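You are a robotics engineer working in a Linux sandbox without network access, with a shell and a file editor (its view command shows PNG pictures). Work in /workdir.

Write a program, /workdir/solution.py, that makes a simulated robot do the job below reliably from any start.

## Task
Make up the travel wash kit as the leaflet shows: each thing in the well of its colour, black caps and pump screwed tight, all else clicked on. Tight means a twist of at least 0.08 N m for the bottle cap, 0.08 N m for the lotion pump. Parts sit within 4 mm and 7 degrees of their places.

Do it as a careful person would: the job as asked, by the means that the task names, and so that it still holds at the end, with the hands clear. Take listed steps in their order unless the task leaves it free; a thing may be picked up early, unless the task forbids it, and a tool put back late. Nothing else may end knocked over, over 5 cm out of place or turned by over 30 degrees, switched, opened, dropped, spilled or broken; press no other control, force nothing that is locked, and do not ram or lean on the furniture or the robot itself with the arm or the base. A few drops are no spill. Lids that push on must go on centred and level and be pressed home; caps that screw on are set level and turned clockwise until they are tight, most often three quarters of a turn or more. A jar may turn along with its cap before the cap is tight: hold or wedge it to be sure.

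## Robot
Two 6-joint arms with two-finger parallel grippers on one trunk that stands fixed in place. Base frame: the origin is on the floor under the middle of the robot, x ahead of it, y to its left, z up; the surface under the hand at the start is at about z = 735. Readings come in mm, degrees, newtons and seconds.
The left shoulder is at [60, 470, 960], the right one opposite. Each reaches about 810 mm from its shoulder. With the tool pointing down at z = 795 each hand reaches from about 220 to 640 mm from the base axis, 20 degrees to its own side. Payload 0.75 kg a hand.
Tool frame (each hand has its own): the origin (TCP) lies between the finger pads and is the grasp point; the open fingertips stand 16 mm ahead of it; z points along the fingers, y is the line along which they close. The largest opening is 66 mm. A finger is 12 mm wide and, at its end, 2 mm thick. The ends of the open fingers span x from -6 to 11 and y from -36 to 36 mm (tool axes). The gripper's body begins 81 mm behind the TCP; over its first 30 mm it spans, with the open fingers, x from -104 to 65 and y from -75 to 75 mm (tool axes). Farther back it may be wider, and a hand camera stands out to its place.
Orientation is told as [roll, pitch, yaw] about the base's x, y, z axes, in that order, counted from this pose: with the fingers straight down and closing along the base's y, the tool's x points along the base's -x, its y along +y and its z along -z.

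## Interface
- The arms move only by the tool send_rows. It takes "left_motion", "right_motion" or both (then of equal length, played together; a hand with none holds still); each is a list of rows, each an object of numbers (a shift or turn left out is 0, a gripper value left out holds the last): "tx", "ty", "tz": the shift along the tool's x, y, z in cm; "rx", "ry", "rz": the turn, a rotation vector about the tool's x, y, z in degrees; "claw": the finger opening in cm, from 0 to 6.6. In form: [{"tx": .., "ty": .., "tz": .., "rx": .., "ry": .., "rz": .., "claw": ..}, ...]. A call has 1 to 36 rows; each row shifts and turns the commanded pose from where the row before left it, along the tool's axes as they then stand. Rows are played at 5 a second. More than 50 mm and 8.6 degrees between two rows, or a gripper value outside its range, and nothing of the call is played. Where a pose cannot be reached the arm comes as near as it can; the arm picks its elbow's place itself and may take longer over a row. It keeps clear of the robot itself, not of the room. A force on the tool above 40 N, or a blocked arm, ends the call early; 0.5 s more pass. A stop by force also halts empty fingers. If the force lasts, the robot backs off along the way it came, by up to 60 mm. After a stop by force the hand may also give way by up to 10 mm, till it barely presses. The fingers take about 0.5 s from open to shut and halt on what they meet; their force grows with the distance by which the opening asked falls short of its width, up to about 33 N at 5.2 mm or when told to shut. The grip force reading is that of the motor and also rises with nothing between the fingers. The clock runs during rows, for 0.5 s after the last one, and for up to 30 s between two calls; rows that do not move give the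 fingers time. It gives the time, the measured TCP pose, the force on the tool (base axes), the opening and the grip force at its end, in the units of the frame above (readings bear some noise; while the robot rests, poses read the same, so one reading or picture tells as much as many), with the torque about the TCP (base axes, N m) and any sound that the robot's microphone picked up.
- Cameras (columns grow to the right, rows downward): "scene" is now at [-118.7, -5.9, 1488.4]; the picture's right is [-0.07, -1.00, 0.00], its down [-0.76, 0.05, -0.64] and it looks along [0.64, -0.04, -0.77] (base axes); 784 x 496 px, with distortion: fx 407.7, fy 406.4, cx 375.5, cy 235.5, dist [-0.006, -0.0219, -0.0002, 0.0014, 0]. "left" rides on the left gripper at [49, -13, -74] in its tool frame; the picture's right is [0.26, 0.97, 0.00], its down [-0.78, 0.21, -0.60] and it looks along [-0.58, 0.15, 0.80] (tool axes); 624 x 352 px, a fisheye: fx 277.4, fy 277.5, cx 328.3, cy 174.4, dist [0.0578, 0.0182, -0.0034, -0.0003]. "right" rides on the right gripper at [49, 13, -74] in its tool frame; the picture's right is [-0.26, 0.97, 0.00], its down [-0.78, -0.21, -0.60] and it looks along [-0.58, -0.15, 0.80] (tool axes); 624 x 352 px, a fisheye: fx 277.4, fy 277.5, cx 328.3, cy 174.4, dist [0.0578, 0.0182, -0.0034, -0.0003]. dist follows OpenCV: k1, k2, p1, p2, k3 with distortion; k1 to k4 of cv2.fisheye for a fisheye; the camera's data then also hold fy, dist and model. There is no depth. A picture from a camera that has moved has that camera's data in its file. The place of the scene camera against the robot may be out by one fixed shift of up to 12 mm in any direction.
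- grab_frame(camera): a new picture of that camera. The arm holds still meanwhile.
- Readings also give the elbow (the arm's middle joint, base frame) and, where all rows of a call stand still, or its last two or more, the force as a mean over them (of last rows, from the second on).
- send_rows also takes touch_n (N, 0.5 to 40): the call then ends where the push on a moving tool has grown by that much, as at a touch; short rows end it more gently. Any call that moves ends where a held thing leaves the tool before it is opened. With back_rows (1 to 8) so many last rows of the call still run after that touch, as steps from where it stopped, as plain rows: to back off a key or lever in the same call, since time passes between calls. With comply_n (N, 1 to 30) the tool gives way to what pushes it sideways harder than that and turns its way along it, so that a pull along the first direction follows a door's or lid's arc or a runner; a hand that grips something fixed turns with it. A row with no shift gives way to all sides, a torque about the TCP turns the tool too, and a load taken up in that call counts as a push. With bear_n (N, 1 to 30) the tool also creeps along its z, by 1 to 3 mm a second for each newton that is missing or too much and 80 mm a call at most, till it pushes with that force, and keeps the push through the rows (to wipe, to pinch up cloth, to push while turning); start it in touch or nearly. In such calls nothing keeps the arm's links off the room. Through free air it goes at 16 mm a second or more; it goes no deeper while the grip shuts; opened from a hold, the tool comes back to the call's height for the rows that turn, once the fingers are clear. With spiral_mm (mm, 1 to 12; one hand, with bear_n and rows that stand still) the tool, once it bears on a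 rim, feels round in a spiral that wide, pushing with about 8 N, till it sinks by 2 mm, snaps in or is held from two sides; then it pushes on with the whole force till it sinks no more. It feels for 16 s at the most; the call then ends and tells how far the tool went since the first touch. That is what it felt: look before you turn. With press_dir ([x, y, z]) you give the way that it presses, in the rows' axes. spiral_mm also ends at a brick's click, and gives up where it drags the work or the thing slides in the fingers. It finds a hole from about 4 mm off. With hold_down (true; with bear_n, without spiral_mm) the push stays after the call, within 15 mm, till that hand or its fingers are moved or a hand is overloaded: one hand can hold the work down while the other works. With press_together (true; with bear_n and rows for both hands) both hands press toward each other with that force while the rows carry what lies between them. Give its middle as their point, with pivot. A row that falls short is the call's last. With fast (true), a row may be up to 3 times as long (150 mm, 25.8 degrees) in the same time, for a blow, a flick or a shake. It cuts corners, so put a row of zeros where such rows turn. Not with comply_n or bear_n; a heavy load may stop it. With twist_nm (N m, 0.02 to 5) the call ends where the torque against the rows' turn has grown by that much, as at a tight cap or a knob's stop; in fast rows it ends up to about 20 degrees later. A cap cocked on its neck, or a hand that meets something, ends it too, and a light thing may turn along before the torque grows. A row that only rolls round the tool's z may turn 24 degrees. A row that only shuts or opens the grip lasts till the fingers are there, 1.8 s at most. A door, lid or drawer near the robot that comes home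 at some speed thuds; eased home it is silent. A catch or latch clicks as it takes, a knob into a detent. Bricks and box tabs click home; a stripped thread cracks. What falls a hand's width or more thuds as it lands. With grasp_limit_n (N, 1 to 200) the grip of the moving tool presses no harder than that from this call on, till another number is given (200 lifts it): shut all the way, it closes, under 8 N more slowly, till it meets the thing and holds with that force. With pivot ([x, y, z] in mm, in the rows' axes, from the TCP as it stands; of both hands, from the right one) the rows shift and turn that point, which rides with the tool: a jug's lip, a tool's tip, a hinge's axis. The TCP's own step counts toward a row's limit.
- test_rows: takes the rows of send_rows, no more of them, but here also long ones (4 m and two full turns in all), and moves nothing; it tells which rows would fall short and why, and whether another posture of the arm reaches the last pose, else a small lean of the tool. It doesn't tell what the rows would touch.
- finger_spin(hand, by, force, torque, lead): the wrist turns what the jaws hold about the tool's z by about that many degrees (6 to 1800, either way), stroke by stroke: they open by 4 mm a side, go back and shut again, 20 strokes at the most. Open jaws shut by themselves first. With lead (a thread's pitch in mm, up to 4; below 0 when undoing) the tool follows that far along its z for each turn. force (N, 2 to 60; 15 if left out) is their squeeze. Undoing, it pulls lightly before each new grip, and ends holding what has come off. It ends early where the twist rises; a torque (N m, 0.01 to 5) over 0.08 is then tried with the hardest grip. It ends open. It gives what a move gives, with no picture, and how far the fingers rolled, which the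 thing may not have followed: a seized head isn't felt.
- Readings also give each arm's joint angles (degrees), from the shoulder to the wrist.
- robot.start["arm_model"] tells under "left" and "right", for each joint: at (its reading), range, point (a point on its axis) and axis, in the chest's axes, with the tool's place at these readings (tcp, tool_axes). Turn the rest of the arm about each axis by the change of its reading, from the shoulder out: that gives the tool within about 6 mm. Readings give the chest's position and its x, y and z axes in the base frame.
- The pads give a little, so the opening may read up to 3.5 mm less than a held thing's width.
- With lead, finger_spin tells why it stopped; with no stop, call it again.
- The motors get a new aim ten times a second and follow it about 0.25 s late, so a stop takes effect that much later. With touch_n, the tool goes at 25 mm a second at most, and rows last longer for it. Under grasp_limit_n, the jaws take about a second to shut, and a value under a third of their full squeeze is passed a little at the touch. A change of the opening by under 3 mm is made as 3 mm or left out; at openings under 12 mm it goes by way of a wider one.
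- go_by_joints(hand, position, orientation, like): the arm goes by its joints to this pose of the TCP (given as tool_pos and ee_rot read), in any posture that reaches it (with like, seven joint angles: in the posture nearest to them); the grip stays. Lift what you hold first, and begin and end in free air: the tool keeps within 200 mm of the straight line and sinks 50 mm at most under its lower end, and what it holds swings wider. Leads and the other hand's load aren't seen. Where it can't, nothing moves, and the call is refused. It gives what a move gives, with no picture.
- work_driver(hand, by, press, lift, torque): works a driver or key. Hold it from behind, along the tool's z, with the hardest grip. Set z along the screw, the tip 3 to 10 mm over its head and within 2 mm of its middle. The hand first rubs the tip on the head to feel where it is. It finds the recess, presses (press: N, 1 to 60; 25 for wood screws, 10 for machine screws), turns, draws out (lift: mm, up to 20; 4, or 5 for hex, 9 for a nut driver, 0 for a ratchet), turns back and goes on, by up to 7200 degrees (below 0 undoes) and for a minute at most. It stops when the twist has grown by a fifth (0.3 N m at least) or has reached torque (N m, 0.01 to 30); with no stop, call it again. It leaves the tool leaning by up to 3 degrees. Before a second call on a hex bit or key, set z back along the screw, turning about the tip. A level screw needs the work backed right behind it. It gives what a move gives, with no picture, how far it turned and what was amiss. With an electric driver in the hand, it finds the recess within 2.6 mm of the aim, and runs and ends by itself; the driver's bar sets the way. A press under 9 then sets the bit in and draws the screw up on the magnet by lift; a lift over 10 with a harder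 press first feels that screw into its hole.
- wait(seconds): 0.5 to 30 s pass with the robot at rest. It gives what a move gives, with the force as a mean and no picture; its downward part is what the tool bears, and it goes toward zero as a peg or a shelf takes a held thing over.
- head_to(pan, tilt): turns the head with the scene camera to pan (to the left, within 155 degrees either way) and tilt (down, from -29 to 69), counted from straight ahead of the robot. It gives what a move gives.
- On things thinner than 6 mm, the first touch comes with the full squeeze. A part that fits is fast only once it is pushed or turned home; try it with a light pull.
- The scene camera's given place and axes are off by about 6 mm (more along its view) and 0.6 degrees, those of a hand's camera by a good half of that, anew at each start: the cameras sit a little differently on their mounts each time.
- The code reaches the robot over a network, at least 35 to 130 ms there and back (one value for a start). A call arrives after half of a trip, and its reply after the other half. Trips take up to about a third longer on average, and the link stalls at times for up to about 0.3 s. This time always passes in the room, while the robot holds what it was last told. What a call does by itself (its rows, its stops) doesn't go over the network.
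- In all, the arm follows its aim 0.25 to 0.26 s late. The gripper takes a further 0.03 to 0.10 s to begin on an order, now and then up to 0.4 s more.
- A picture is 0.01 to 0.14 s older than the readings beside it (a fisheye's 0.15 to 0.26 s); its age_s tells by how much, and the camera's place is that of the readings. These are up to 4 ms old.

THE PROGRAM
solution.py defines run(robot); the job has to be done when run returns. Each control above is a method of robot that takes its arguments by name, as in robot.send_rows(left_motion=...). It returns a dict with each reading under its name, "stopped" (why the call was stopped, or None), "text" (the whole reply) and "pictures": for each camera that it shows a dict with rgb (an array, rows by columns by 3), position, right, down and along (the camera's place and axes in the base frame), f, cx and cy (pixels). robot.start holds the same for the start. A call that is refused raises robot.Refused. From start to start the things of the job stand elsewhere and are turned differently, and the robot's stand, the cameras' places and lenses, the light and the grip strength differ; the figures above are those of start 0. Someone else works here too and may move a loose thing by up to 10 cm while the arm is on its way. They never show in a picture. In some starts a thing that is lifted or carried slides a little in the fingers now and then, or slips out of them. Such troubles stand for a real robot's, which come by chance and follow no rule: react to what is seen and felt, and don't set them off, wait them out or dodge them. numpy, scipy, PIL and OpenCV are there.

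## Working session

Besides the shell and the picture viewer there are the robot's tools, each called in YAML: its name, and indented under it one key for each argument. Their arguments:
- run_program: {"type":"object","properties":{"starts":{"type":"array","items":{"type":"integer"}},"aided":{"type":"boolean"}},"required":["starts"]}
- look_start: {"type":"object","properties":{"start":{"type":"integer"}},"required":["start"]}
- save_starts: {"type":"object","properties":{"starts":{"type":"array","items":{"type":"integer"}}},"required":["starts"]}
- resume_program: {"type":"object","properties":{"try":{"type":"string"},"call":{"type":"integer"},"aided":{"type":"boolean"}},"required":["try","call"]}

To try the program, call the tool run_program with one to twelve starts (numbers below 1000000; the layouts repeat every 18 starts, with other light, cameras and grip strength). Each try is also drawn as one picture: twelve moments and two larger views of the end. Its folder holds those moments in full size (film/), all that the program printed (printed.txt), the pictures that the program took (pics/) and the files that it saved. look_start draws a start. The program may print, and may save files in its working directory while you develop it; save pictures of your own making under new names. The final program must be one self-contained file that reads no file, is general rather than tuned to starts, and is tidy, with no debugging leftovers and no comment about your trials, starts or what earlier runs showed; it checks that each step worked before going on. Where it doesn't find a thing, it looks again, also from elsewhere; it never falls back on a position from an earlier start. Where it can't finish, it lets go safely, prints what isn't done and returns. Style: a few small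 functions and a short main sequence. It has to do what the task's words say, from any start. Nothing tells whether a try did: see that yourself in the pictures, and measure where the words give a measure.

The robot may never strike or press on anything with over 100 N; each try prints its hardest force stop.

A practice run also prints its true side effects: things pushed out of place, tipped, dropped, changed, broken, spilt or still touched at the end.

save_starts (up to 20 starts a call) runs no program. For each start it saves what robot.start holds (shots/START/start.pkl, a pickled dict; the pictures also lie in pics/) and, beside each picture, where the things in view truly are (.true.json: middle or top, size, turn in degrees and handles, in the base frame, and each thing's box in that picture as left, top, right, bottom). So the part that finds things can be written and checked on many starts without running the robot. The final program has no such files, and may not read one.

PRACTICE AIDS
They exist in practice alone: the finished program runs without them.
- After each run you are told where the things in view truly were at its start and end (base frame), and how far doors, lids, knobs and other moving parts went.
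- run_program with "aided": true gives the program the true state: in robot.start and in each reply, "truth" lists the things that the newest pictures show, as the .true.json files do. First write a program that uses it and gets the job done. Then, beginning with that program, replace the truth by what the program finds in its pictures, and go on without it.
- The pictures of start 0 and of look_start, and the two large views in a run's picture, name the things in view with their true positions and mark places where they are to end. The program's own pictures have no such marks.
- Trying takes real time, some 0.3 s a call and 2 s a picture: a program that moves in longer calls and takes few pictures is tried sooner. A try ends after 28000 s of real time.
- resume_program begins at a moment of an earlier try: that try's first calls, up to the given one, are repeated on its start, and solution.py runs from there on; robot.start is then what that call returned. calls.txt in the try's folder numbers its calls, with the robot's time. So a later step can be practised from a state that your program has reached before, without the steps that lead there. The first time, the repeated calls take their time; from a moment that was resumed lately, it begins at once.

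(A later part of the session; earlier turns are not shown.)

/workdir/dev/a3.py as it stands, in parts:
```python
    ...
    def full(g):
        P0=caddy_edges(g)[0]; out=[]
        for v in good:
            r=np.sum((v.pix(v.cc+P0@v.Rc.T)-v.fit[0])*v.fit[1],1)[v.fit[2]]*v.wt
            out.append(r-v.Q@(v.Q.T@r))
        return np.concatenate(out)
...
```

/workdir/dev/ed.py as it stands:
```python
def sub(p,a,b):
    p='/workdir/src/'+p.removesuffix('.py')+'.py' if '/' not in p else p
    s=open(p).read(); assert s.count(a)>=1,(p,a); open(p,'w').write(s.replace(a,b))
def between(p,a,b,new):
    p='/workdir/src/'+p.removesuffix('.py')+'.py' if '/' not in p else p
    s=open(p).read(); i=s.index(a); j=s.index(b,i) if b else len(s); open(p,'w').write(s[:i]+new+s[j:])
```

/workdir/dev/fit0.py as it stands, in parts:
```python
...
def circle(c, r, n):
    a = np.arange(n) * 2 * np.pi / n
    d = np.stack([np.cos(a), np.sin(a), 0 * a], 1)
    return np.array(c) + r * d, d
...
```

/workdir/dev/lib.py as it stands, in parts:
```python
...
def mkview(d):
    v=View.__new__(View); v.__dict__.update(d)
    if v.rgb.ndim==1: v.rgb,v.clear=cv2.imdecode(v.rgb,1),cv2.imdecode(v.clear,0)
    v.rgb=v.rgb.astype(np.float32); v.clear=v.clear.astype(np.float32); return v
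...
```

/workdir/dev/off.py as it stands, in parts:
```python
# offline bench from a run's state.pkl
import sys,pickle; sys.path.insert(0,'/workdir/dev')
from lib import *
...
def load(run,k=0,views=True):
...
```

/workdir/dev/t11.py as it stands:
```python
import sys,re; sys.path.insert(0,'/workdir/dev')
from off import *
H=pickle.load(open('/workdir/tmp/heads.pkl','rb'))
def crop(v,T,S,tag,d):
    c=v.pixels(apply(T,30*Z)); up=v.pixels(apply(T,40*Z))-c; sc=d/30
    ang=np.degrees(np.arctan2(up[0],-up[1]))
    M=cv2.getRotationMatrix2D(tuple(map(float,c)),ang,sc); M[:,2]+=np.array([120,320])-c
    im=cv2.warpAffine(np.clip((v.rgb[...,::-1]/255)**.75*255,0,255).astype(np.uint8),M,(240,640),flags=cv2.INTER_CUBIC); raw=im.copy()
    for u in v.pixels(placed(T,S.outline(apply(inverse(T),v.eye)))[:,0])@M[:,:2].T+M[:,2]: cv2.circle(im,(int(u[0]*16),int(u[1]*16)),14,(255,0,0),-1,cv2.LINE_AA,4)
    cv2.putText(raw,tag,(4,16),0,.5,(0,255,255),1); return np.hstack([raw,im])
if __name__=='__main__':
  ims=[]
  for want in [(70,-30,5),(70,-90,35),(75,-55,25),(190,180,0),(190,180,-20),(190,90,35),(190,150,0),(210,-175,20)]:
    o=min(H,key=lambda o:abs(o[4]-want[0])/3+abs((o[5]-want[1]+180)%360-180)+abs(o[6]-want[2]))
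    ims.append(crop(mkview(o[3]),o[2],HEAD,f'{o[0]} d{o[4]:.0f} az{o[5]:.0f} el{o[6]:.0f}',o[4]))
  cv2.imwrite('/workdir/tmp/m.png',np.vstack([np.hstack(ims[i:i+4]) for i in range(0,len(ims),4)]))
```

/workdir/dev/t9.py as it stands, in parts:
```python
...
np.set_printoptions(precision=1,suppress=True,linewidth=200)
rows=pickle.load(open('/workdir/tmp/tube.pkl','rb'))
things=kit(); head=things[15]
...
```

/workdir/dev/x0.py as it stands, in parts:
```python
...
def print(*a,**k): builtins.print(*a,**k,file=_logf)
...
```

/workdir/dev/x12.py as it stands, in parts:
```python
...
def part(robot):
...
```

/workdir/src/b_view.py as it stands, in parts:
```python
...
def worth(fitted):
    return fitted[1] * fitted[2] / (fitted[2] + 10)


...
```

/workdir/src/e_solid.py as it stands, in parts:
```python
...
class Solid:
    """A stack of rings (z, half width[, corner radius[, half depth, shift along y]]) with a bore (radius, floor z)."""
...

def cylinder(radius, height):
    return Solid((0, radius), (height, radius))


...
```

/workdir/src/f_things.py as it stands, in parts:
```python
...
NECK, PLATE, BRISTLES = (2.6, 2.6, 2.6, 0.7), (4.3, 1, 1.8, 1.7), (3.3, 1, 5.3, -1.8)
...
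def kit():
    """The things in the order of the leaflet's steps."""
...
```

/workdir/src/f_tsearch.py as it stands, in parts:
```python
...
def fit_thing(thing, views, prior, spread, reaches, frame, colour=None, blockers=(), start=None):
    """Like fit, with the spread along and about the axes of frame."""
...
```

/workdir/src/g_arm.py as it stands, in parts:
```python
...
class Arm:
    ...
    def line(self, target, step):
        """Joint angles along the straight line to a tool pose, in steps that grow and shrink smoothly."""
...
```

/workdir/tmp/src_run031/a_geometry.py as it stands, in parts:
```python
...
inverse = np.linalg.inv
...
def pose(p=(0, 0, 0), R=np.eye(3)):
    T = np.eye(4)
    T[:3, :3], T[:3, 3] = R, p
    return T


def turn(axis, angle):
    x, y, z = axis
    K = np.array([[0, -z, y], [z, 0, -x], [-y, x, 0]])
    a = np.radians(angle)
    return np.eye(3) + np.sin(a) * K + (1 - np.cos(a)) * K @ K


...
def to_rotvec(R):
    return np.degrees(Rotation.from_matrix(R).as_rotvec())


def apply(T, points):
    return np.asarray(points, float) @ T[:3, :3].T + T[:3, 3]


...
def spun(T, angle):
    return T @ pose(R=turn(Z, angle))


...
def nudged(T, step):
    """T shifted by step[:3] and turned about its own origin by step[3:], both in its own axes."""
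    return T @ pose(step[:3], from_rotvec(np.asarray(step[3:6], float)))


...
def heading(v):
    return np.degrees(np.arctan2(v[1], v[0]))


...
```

View /workdir/tmp/m.png

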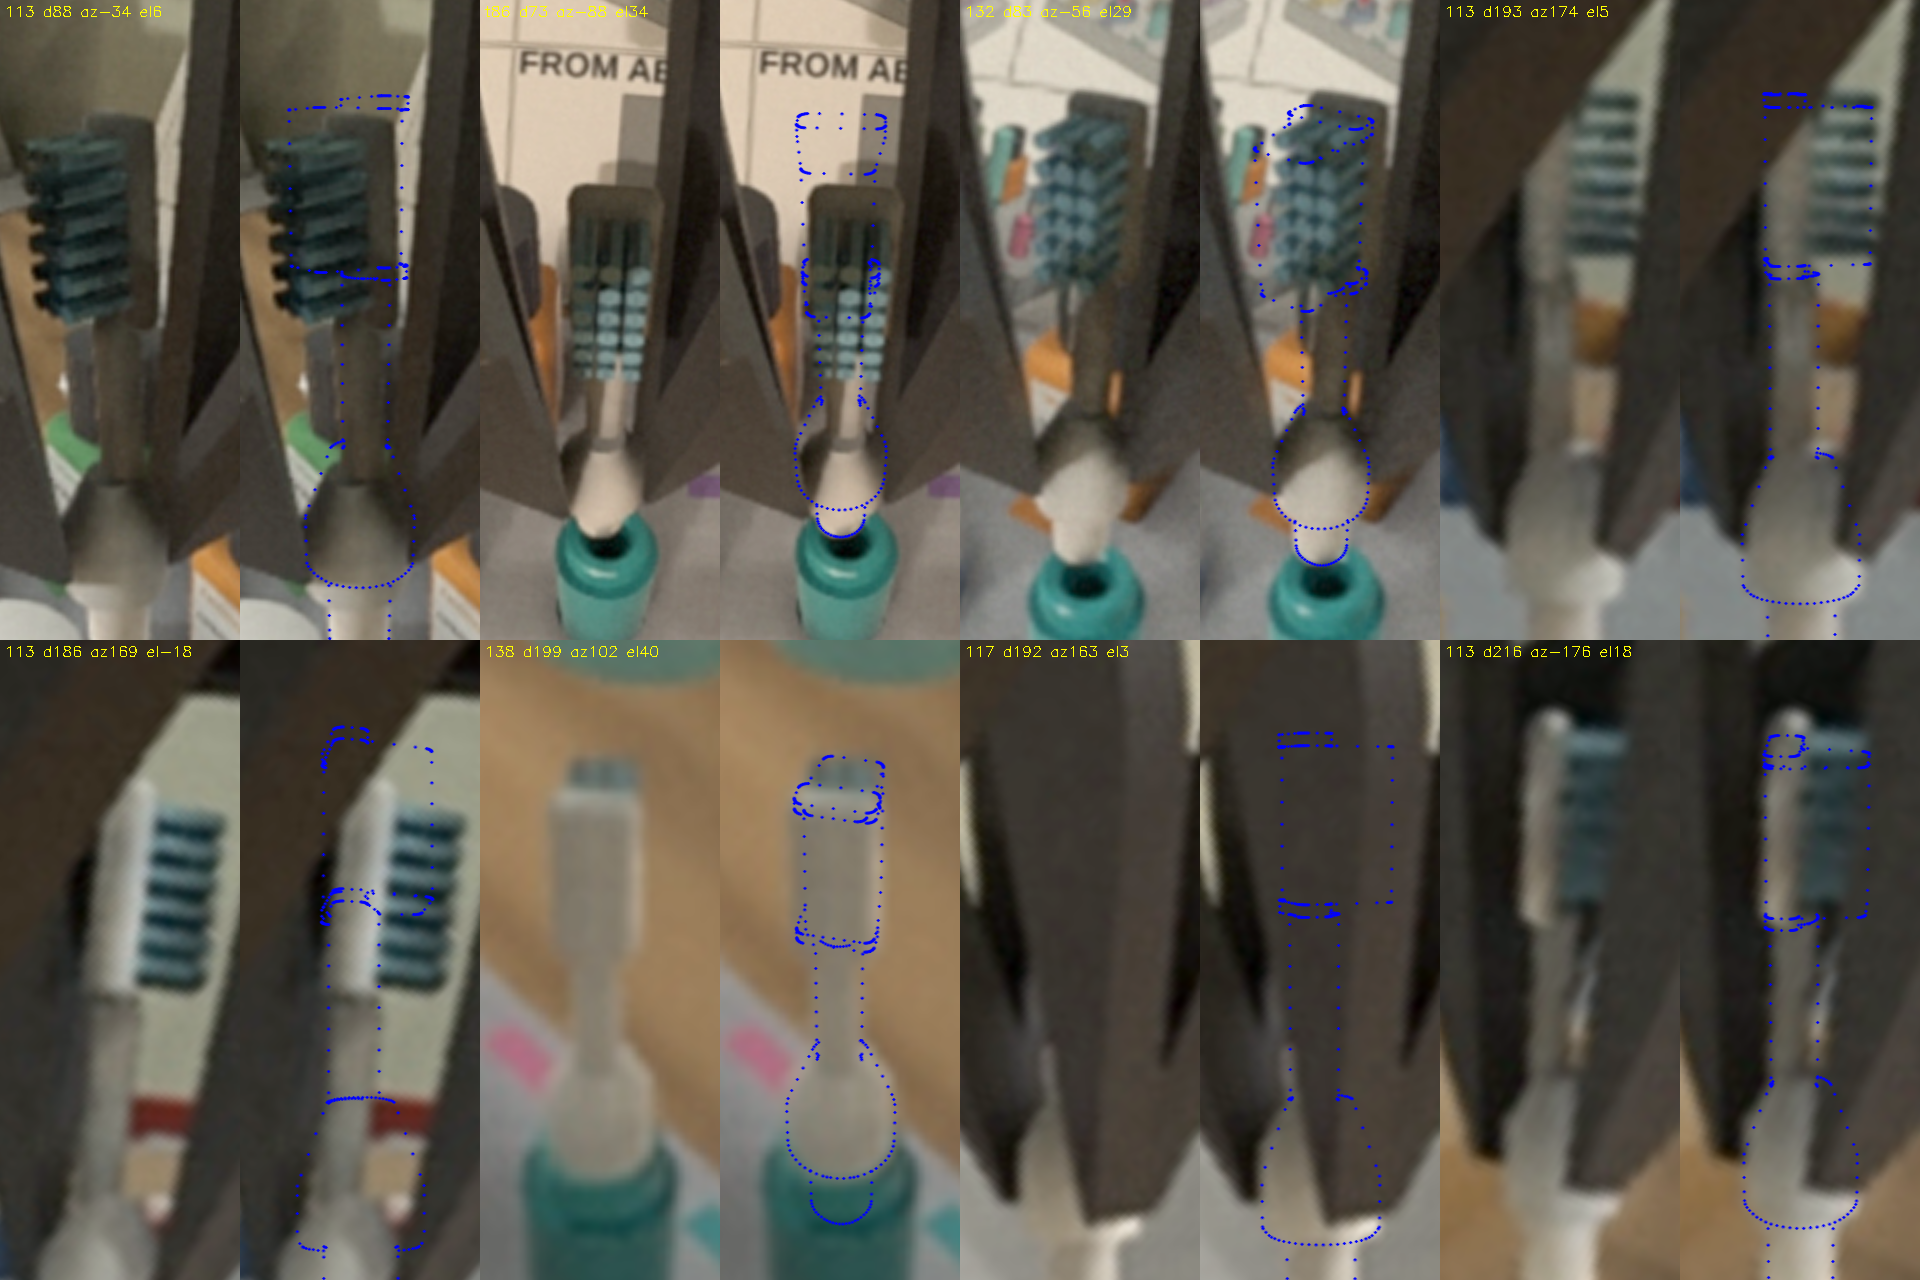

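```bash
cd /workdir && cp -r src tmp/src_run034 && grep -n "corners\|\.rings\|\.edges" src/*.py | grep -v e_solid | cut -c1-200; python3 - <<'E'
import sys; sys.path.insert(0,'dev')
from ed import *
sub('e_solid','''def cylinder(radius, height):''','''class Joined(Solid):
    """A solid with a smaller one fixed to its side."""

    def __init__(self, *rings, part):
        super().__init__(*rings)
        self.part, self.edges = part, np.vstack([self.edges, part.edges])

    def distance(self, points):
        return np.minimum(super().distance(points), self.part.distance(points))

    def hull(self):
        return np.vstack([super().hull(), self.part.hull()])


def cylinder(radius, height):''')
E
cat > dev/t12.py <<'E'
import sys,re; sys.path.insert(0,'/workdir/dev')
from off import *
rows=pickle.load(open('/workdir/tmp/tube.pkl','rb')); H=pickle.load(open('/workdir/tmp/heads.pkl','rb'))
def shape(p):
    N=(p['nw'],min(p['nc'],p['nw'],p['nd']),p['nd'],p['ny']); P=(p['pw'],p['pc'],(p['pb']-p['pf'])/2,(p['pb']+p['pf'])/2); B=(p['bw'],p['bc'],(p['pf']+1-p['be'])/2,(p['pf']+1+p['be'])/2)
    return Joined((-12,3.2),(-11,3.8),(0,3.8),(0,6),(.6,p['r']),(p['c0'],p['r']),(p['c1'],p['cr']),(p['c1'],*N),(p['p0'],*N),(p['p0'],*P),(p['p1'],*P),part=Solid((p['b0'],*B),(p['b1'],*B)))
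p=dict(nw=2.6,nc=1.2,nd=2.2,ny=1.0,pw=4.5,pc=1,pb=3.8,pf=0.2,bw=3.3,bc=.7,be=-6.5,c0=6.2,c1=14.8,cr=3.5,r=6.5,p0=34,p1=55.5,b0=36.5,b1=53.5)
things=kit(); head=things[15]; data=[]; cnt={}
for r in rows:
    cnt[r['run']]=cnt.get(r['run'],0)+1
    if cnt[r['run']]>1: continue
    views=[mkview(v) for v in r['views']]
    for v,T in zip(views,r['T']): v.T=T
    seat=r['handle']@pose(71*Z); seat=spun(seat,heading((inverse(seat)@r['head'])[:3,0]))
    data.append([views,seat,r['head'],[replace(things[11],T=r['handle']),replace(things[16],T=r['tube'])]])
cnt={}
for o in H:
    if 140<o[4]<200 and -100<o[5]<-20 and o[2][2,3]>805 and o[2][2,3]<814 and o[0] not in cnt:
        cnt[o[0]]=1; data.append([[mkview(o[3])],o[2],o[2],[replace(things[11],T=o[2]@pose(-71*Z))]])
del H,rows
print(len(data))
def score(p,multi=False):
    head.shape=shape(p); tot=[]
    for d in data:
        views,seat,T,bl=d
        starts=[T]+([nudged(seat,(0,0,0,a,b,0)) for a in (-3,0,3) for b in (-3,0,3)] if multi else [])
        f=max((fit_thing(head,views,seat,(.3,.3,.3,3,3,3),(3,2,2) if multi else (2,2),seat,blockers=bl,start=s) for s in starts),key=worth)
        if multi: d[2]=f[0]
        tot.append(f[1])
    return np.mean(tot)
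for step in (.5,.35,.25):
    print('multi',score(p,True),flush=True); best=score(p)
    for k in p:
        if k in('pc','bc'): continue
        for s in (step,-step):
            moved=False
            while True:
                q=dict(p); q[k]=round(q[k]+s*(2 if k in('c0','c1','p0','b0') else 1),2); v=score(q)
                if v>best+.0007: best,p,moved=v,q,True
                else: break
            if moved: break
    print(round(best,3),p,flush=True)
    print('lean',np.mean([to_rotvec((inverse(d[1])@d[2])[:3,:3]) for d in data if len(d[0])==2],0),np.std([to_rotvec((inverse(d[1])@d[2])[:3,:3]) for d in data if len(d[0])==2],0))
E
time python3 dev/t12.py
```

```text
src/d_hand.py:28:        corners = apply(tool, finger_points(piece, width, side))
src/d_hand.py:29:        view.paint(hidden, np.linspace(corners[:, None], corners[None], 5).reshape(-1, 3), 1)
src/f_things.py:43:        return len(self.shape.rings) == 2
src/h_room.py:53:def joint_path(side, corners):
src/h_room.py:54:    """Joint angles for each row along straight lines between the corners."""
src/h_room.py:55:    fine = np.vstack([np.linspace(a, b, 12, endpoint=False) for a, b in zip(corners, corners[1:])] + [corners[-1]])
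81
multi 0.7164590982330873
0.738 {'nw': 2.6, 'nc': 1.7, 'nd': 2.2, 'ny': 1.0, 'pw': 4.0, 'pc': 1, 'pb': 4.3, 'pf': 0.2, 'bw': 2.8, 'bc': 0.7, 'be': -6.5, 'c0': 8.2, 'c1': 15.8, 'cr': 3.5, 'r': 6.5, 'p0': 35.0, 'p1': 55.5, 'b0': 37.5, 'b1': 53.5}
lean [-0.67  0.32 -1.26] [1.5  1.92 2.07]
multi 0.762897901221634
0.755 {'nw': 2.6, 'nc': 1.7, 'nd': 2.2, 'ny': 1.0, 'pw': 4.0, 'pc': 1, 'pb': 4.3, 'pf': 0.55, 'bw': 2.8, 'bc': 0.7, 'be': -6.5, 'c0': 8.2, 'c1': 15.8, 'cr': 3.5, 'r': 6.5, 'p0': 35.0, 'p1': 55.5, 'b0': 37.5, 'b1': 53.5}
lean [-0.66 -0.48 -0.9 ] [1.08 1.98 2.58]
multi 0.7653179292208179
0.759 {'nw': 2.6, 'nc': 1.7, 'nd': 2.2, 'ny': 1.0, 'pw': 4.0, 'pc': 1, 'pb': 4.3, 'pf': 0.55, 'bw': 3.3, 'bc': 0.7, 'be': -6.5, 'c0': 8.2, 'c1': 15.3, 'cr': 3.5, 'r': 6.5, 'p0': 35.0, 'p1': 55.5, 'b0': 37.5, 'b1': 53.5}
lean [-0.55 -0.15 -0.58] [1.13 1.68 2.32]
real	2m32.340s
user	2m32.139s
sys	0m0.324s
```

```bash
cd /workdir && python3 - <<'E'
import sys; sys.path.insert(0,'dev')
from ed import *
between('f_things','NECK, PLATE, BRISTLES =','LEAFLET =','''NECK, PLATE, BRISTLES = (2.6, 1.7, 2.2, 1.1), (4.1, 1, 1.9, 2.6), (3.2, 0.7, 4, -2.3)
HEAD = Joined((-12, 3.2), (-11, 3.8), (0, 3.8), (0, 6), (0.6, 6.5), (7.5, 6.5), (15.3, 3.5), (15.3, *NECK), (35, *NECK),
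              (35, *PLATE), (55.5, *PLATE), part=Solid((37.5, *BRISTLES), (53.5, *BRISTLES)))
''')
E
sed -n 72,82p src/f_things.py
cat > dev/t9.py <<'E'
import sys,re; sys.path.insert(0,'/workdir/dev')
from off import *
from t11 import crop
np.set_printoptions(precision=1,suppress=True,linewidth=200)
rows=pickle.load(open('/workdir/tmp/tube.pkl','rb'))
things=kit(); head=things[15]
variants=[eval(a) for a in sys.argv[1:]]
pts=[]; ims=[]
for r in rows:
    views=[mkview(v) for v in r['views']]
    for v,T in zip(views,r['T']): v.T=T
    for i,T in r['blockers']: things[i].T=T
    bl=[things[i] for i,T in r['blockers'] if T is not None]
    seat=r['handle']@pose(71*Z); seat=spun(seat,heading((inverse(seat)@r['head'])[:3,0]))
    ms=[r['m']]; tips=[apply(inverse(r['caddy'])@r['head'],50*Z)]; ws=[0]
    for lean,st,reaches in variants:
        starts=[seat]+[nudged(seat,(0,0,0,*turn(Z,a)[:,0]*s)) for s in st for a in range(0,360,60)]
        f=max([fit_thing(head,views,seat,(.3,.3,.2,lean,lean,3),reaches,seat,blockers=bl,start=s) for s in starts],key=worth); T=f[0]
        ms.append(apply(inverse(T)@r['head'],r['m'])); tips.append(apply(inverse(r['caddy'])@T,50*Z)); ws.append(worth(f))
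    ok=r['end'][2]<45
    if r['run'][-3:] in('128','131','134','138') and r['att']==2 and len(ims)<8 and not any(r['run']==p[4] and p[6]==2 for p in pts): ims+=[crop(v,T,HEAD,r['run'][-3:]+' %.2f'%f[1],200) for v in views]
    pts.append((ms,ok,r['end'][2],tips,r['run'],ws,r['att']))
n=len(variants)+1; S=35; W=14*S
im=np.full((W,W*n,3),255,np.uint8)
for k in range(n):
    for g in range(-7,8):
        cv2.line(im,(W*k+W//2+S*g,0),(W*k+W//2+S*g,W),(220,220,220) if g else (0,0,0)); cv2.line(im,(W*k,W//2-S*g),(W*k+W,W//2-S*g),(220,220,220) if g else (0,0,0))
    for p in pts: cv2.circle(im,(int(W*k+W//2+S*p[0][k][0]),int(W//2-S*p[0][k][1])),4,(0,160,0) if p[1] else (0,0,255) if p[2]>54.7 else (255,0,255),-1)
    dev=np.vstack([(lambda a:a-np.median(a,0))(np.array([p[3][k] for p in pts if p[4]==run])) for run in {p[4] for p in pts} if sum(p[4]==run for p in pts)>3])
    M=np.array([p[0][k][:2] for p in pts]); ok=np.array([p[1] for p in pts])
    best=max((((np.linalg.norm(M-[x,y],axis=1)[ok][:,None]<np.linalg.norm(M-[x,y],axis=1)[~ok]).mean()),round(x,1),round(y,1)) for x in np.arange(-2,2,.2) for y in np.arange(-4,2,.2))
    print(k,'repeat sd',dev.std(0).round(2).tolist(),'worth %.3f'%np.mean([p[5][k] for p in pts]),'AUC',np.round(best,2).tolist())
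cv2.imwrite('/workdir/tmp/m.png',im)
cv2.imwrite('/workdir/tmp/m2.png',np.vstack([np.hstack(ims[i:i+4]) for i in range(0,len(ims),4)]))
E
time python3 dev/t9.py "(1.5,(),(8,6,4,3,2))" "(1.5,(3,),(3,2,2))" "(1,(3,),(3,2,2))"
```

```text
PUMP = Solid((-42.7, 1), (-41.7, 2.1), (0, 2.1), (0, 14.5), (1, 15.5), (16.3, 15.5), (16.3, 12.4), (20.5, 12.4),
             (20.5, 7), (36.5, 7))
TUBE = cylinder(11.3, 66.5)
POT = jar(19, 1.5, 25.3, 16.3, 31, 13.4)
NECK, PLATE, BRISTLES = (2.6, 1.7, 2.2, 1.1), (4.1, 1, 1.9, 2.6), (3.2, 0.7, 4, -2.3)
HEAD = Joined((-12, 3.2), (-11, 3.8), (0, 3.8), (0, 6), (0.6, 6.5), (7.5, 6.5), (15.3, 3.5), (15.3, *NECK), (35, *NECK),
              (35, *PLATE), (55.5, *PLATE), part=Solid((37.5, *BRISTLES), (53.5, *BRISTLES)))
LEAFLET = Solid((0, 213, 0.5, 98, 96), (259, 213, 0.5, 4, 151))
STAND, HEAD_IN_STAND = box(55, 23, 0, 53), pose([29, 0, 53])


0 repeat sd [0.73, 0.83, 0.12] worth 0.000 AUC [0.7, -0.0, -2.0]
1 repeat sd [0.71, 0.79, 0.09] worth 0.735 AUC [0.85, -0.2, -0.4]
2 repeat sd [0.66, 0.48, 0.09] worth 0.751 AUC [0.85, 0.4, -0.8]
3 repeat sd [0.72, 0.53, 0.09] worth 0.749 AUC [0.85, 0.2, -0.6]
real	1m5.855s
user	1m5.876s
sys	0m0.108s
```

View /workdir/tmp/m.png

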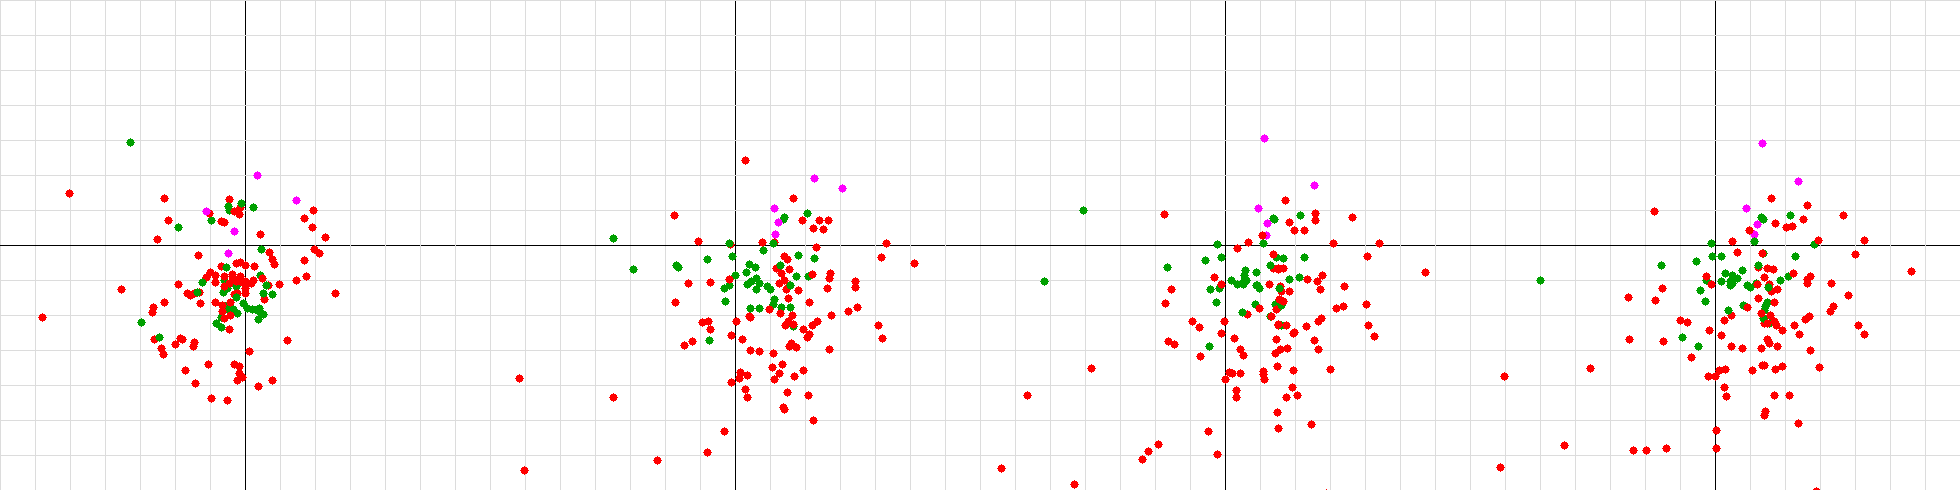

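View /workdir/tmp/m2.png

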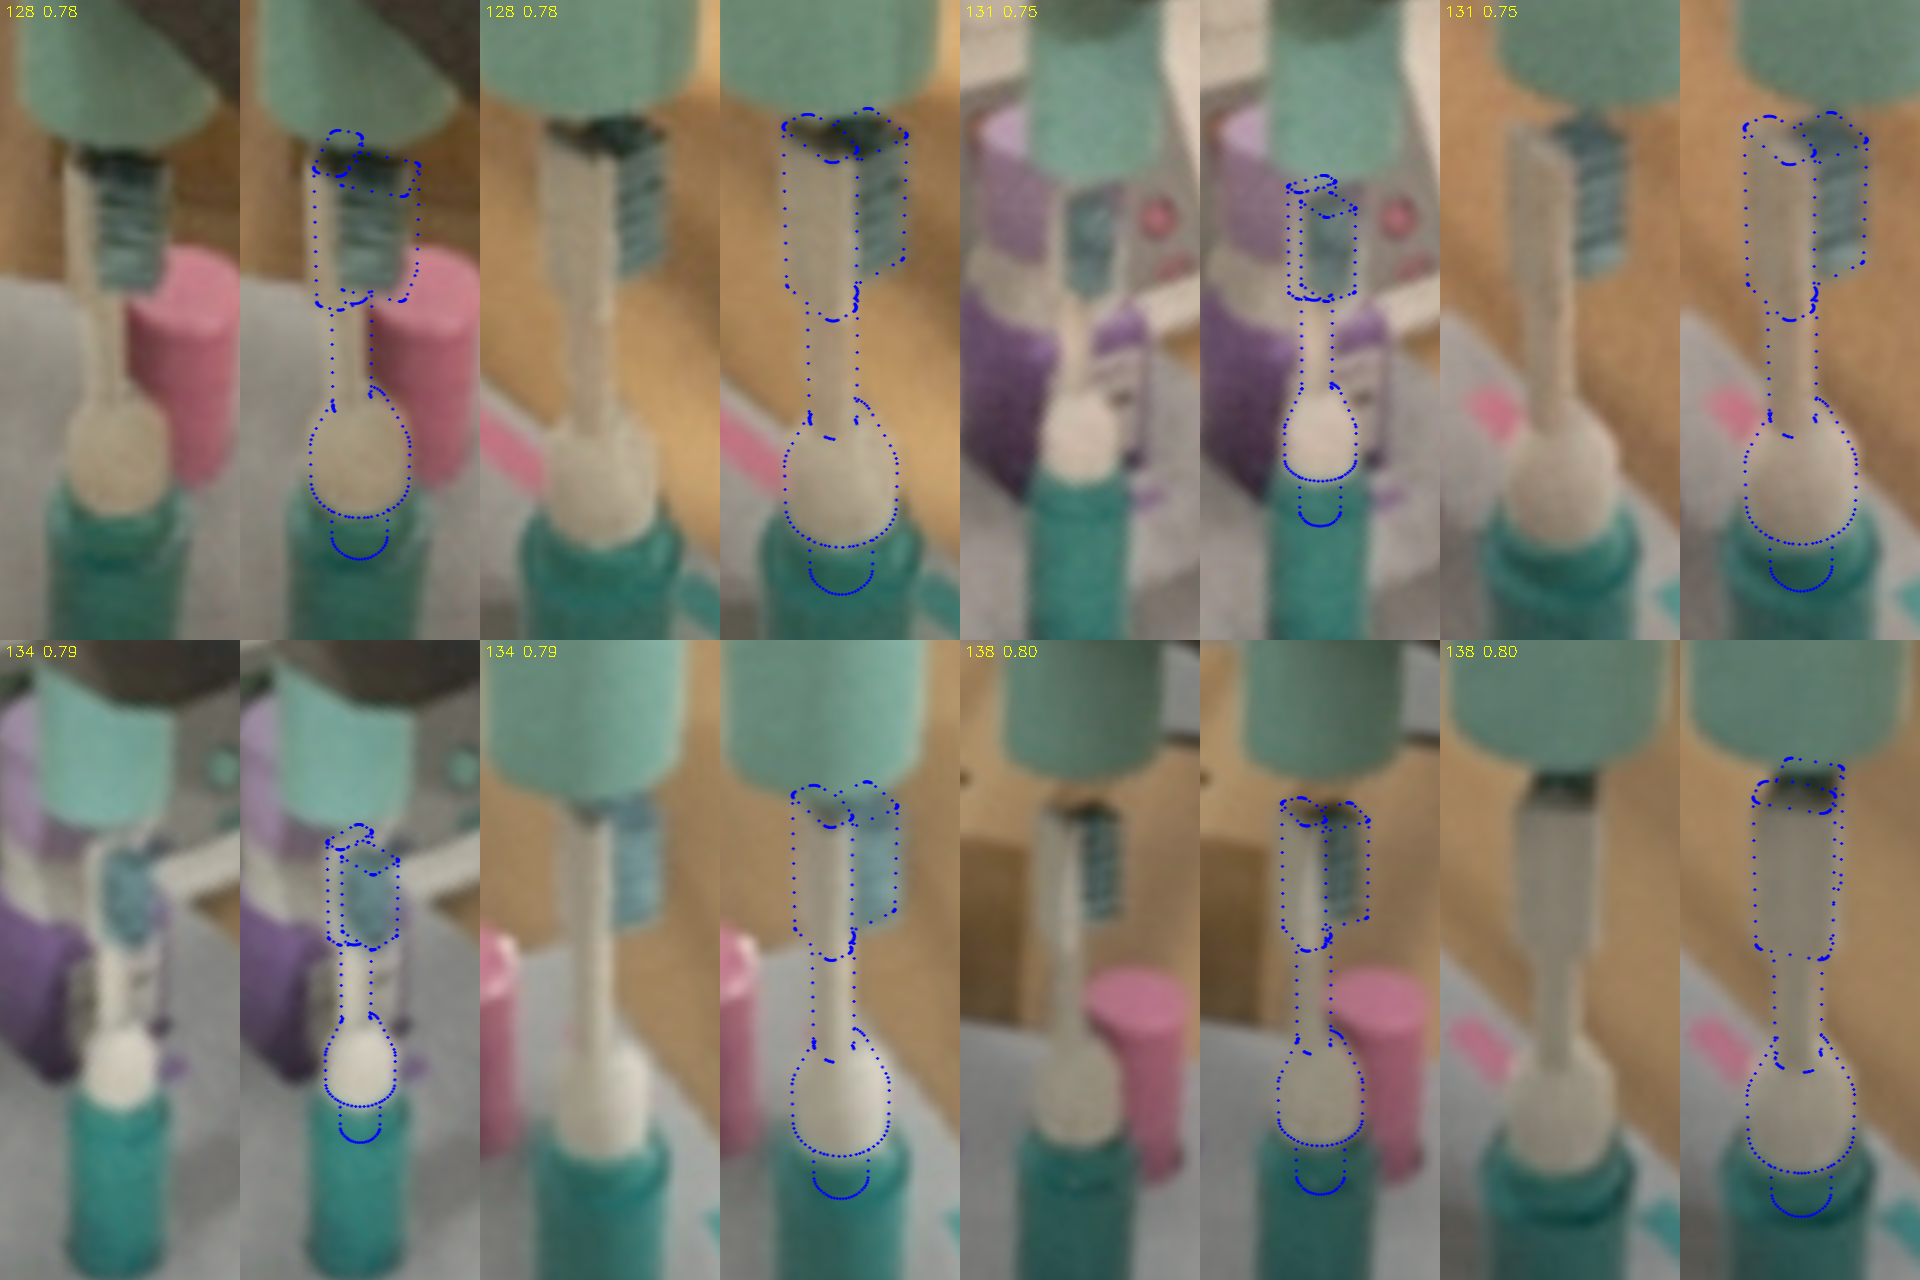

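```bash
cd /workdir && python3 dev/t9.py "(1.5,(3,),(8,6,4,3,2))" "(1.5,(4,),(8,6,4,3,2))" "(2,(3.5,),(4,3,2,2))" & cd /workdir && cat > dev/t13.py <<'E'
import sys,re; sys.path.insert(0,'/workdir/dev')
from off import *
H=pickle.load(open('/workdir/tmp/heads.pkl','rb'))
N0, P0, B0 = (2.6, 2.6, 2.6, 0.7), (4.3, 1, 1.8, 1.7), (3.3, 1, 5.3, -1.8)
OLD = Solid((-12, 3.2), (-11, 3.8), (0, 3.8), (0, 6), (0.6, 6.5), (6.2, 6.5), (14.8, 3.5), (14.8, *N0), (35, *N0),(35, *P0), (36.3, *P0), (36.3, *B0), (52.7, *B0), (52.7, *P0), (54, *P0))
def mk(c0,c1): return Joined((-12, 3.2), (-11, 3.8), (0, 3.8), (0, 6), (0.6, 6.5), (c0, 6.5), (c1, 3.5), (c1, *NECK), (35, *NECK),(35, *PLATE), (55.5, *PLATE), part=Solid((37.5, *BRISTLES), (53.5, *BRISTLES)))
head=kit()[15]
near=[o for o in H if o[4]<135][::2]
res=[]
for o in near:
    v=mkview(o[3]); row=[]
    for S in (OLD,mk(6.2,14.8),mk(7,15),mk(7.5,15.3)):
        head.shape=S; f=fit_thing(head,[v],o[2],(1,1,1,1.5,1.5,3),(6,4,3,2),o[2]); row.append([f[1],*(inverse(o[2])@f[0])[:3,3]])
    res.append(row)
res=np.array(res); print(np.median(res,0)); print(res.mean(0)[:,0])
E
python3 dev/t13.py; wait
```

```text
[[ 0.63 -0.   -0.02  0.12]
 [ 0.64 -0.15  0.24 -0.42]
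 [ 0.65 -0.11  0.25 -0.4 ]
 [ 0.66 -0.08  0.23 -0.42]]
[0.64 0.64 0.65 0.65]
0 repeat sd [0.73, 0.83, 0.12] worth 0.000 AUC [0.7, -0.0, -2.0]
1 repeat sd [0.7, 0.47, 0.08] worth 0.748 AUC [0.84, 0.4, -0.8]
2 repeat sd [0.67, 0.47, 0.08] worth 0.749 AUC [0.84, 0.2, -0.6]
3 repeat sd [0.83, 0.56, 0.09] worth 0.754 AUC [0.85, 0.2, -0.6]
```

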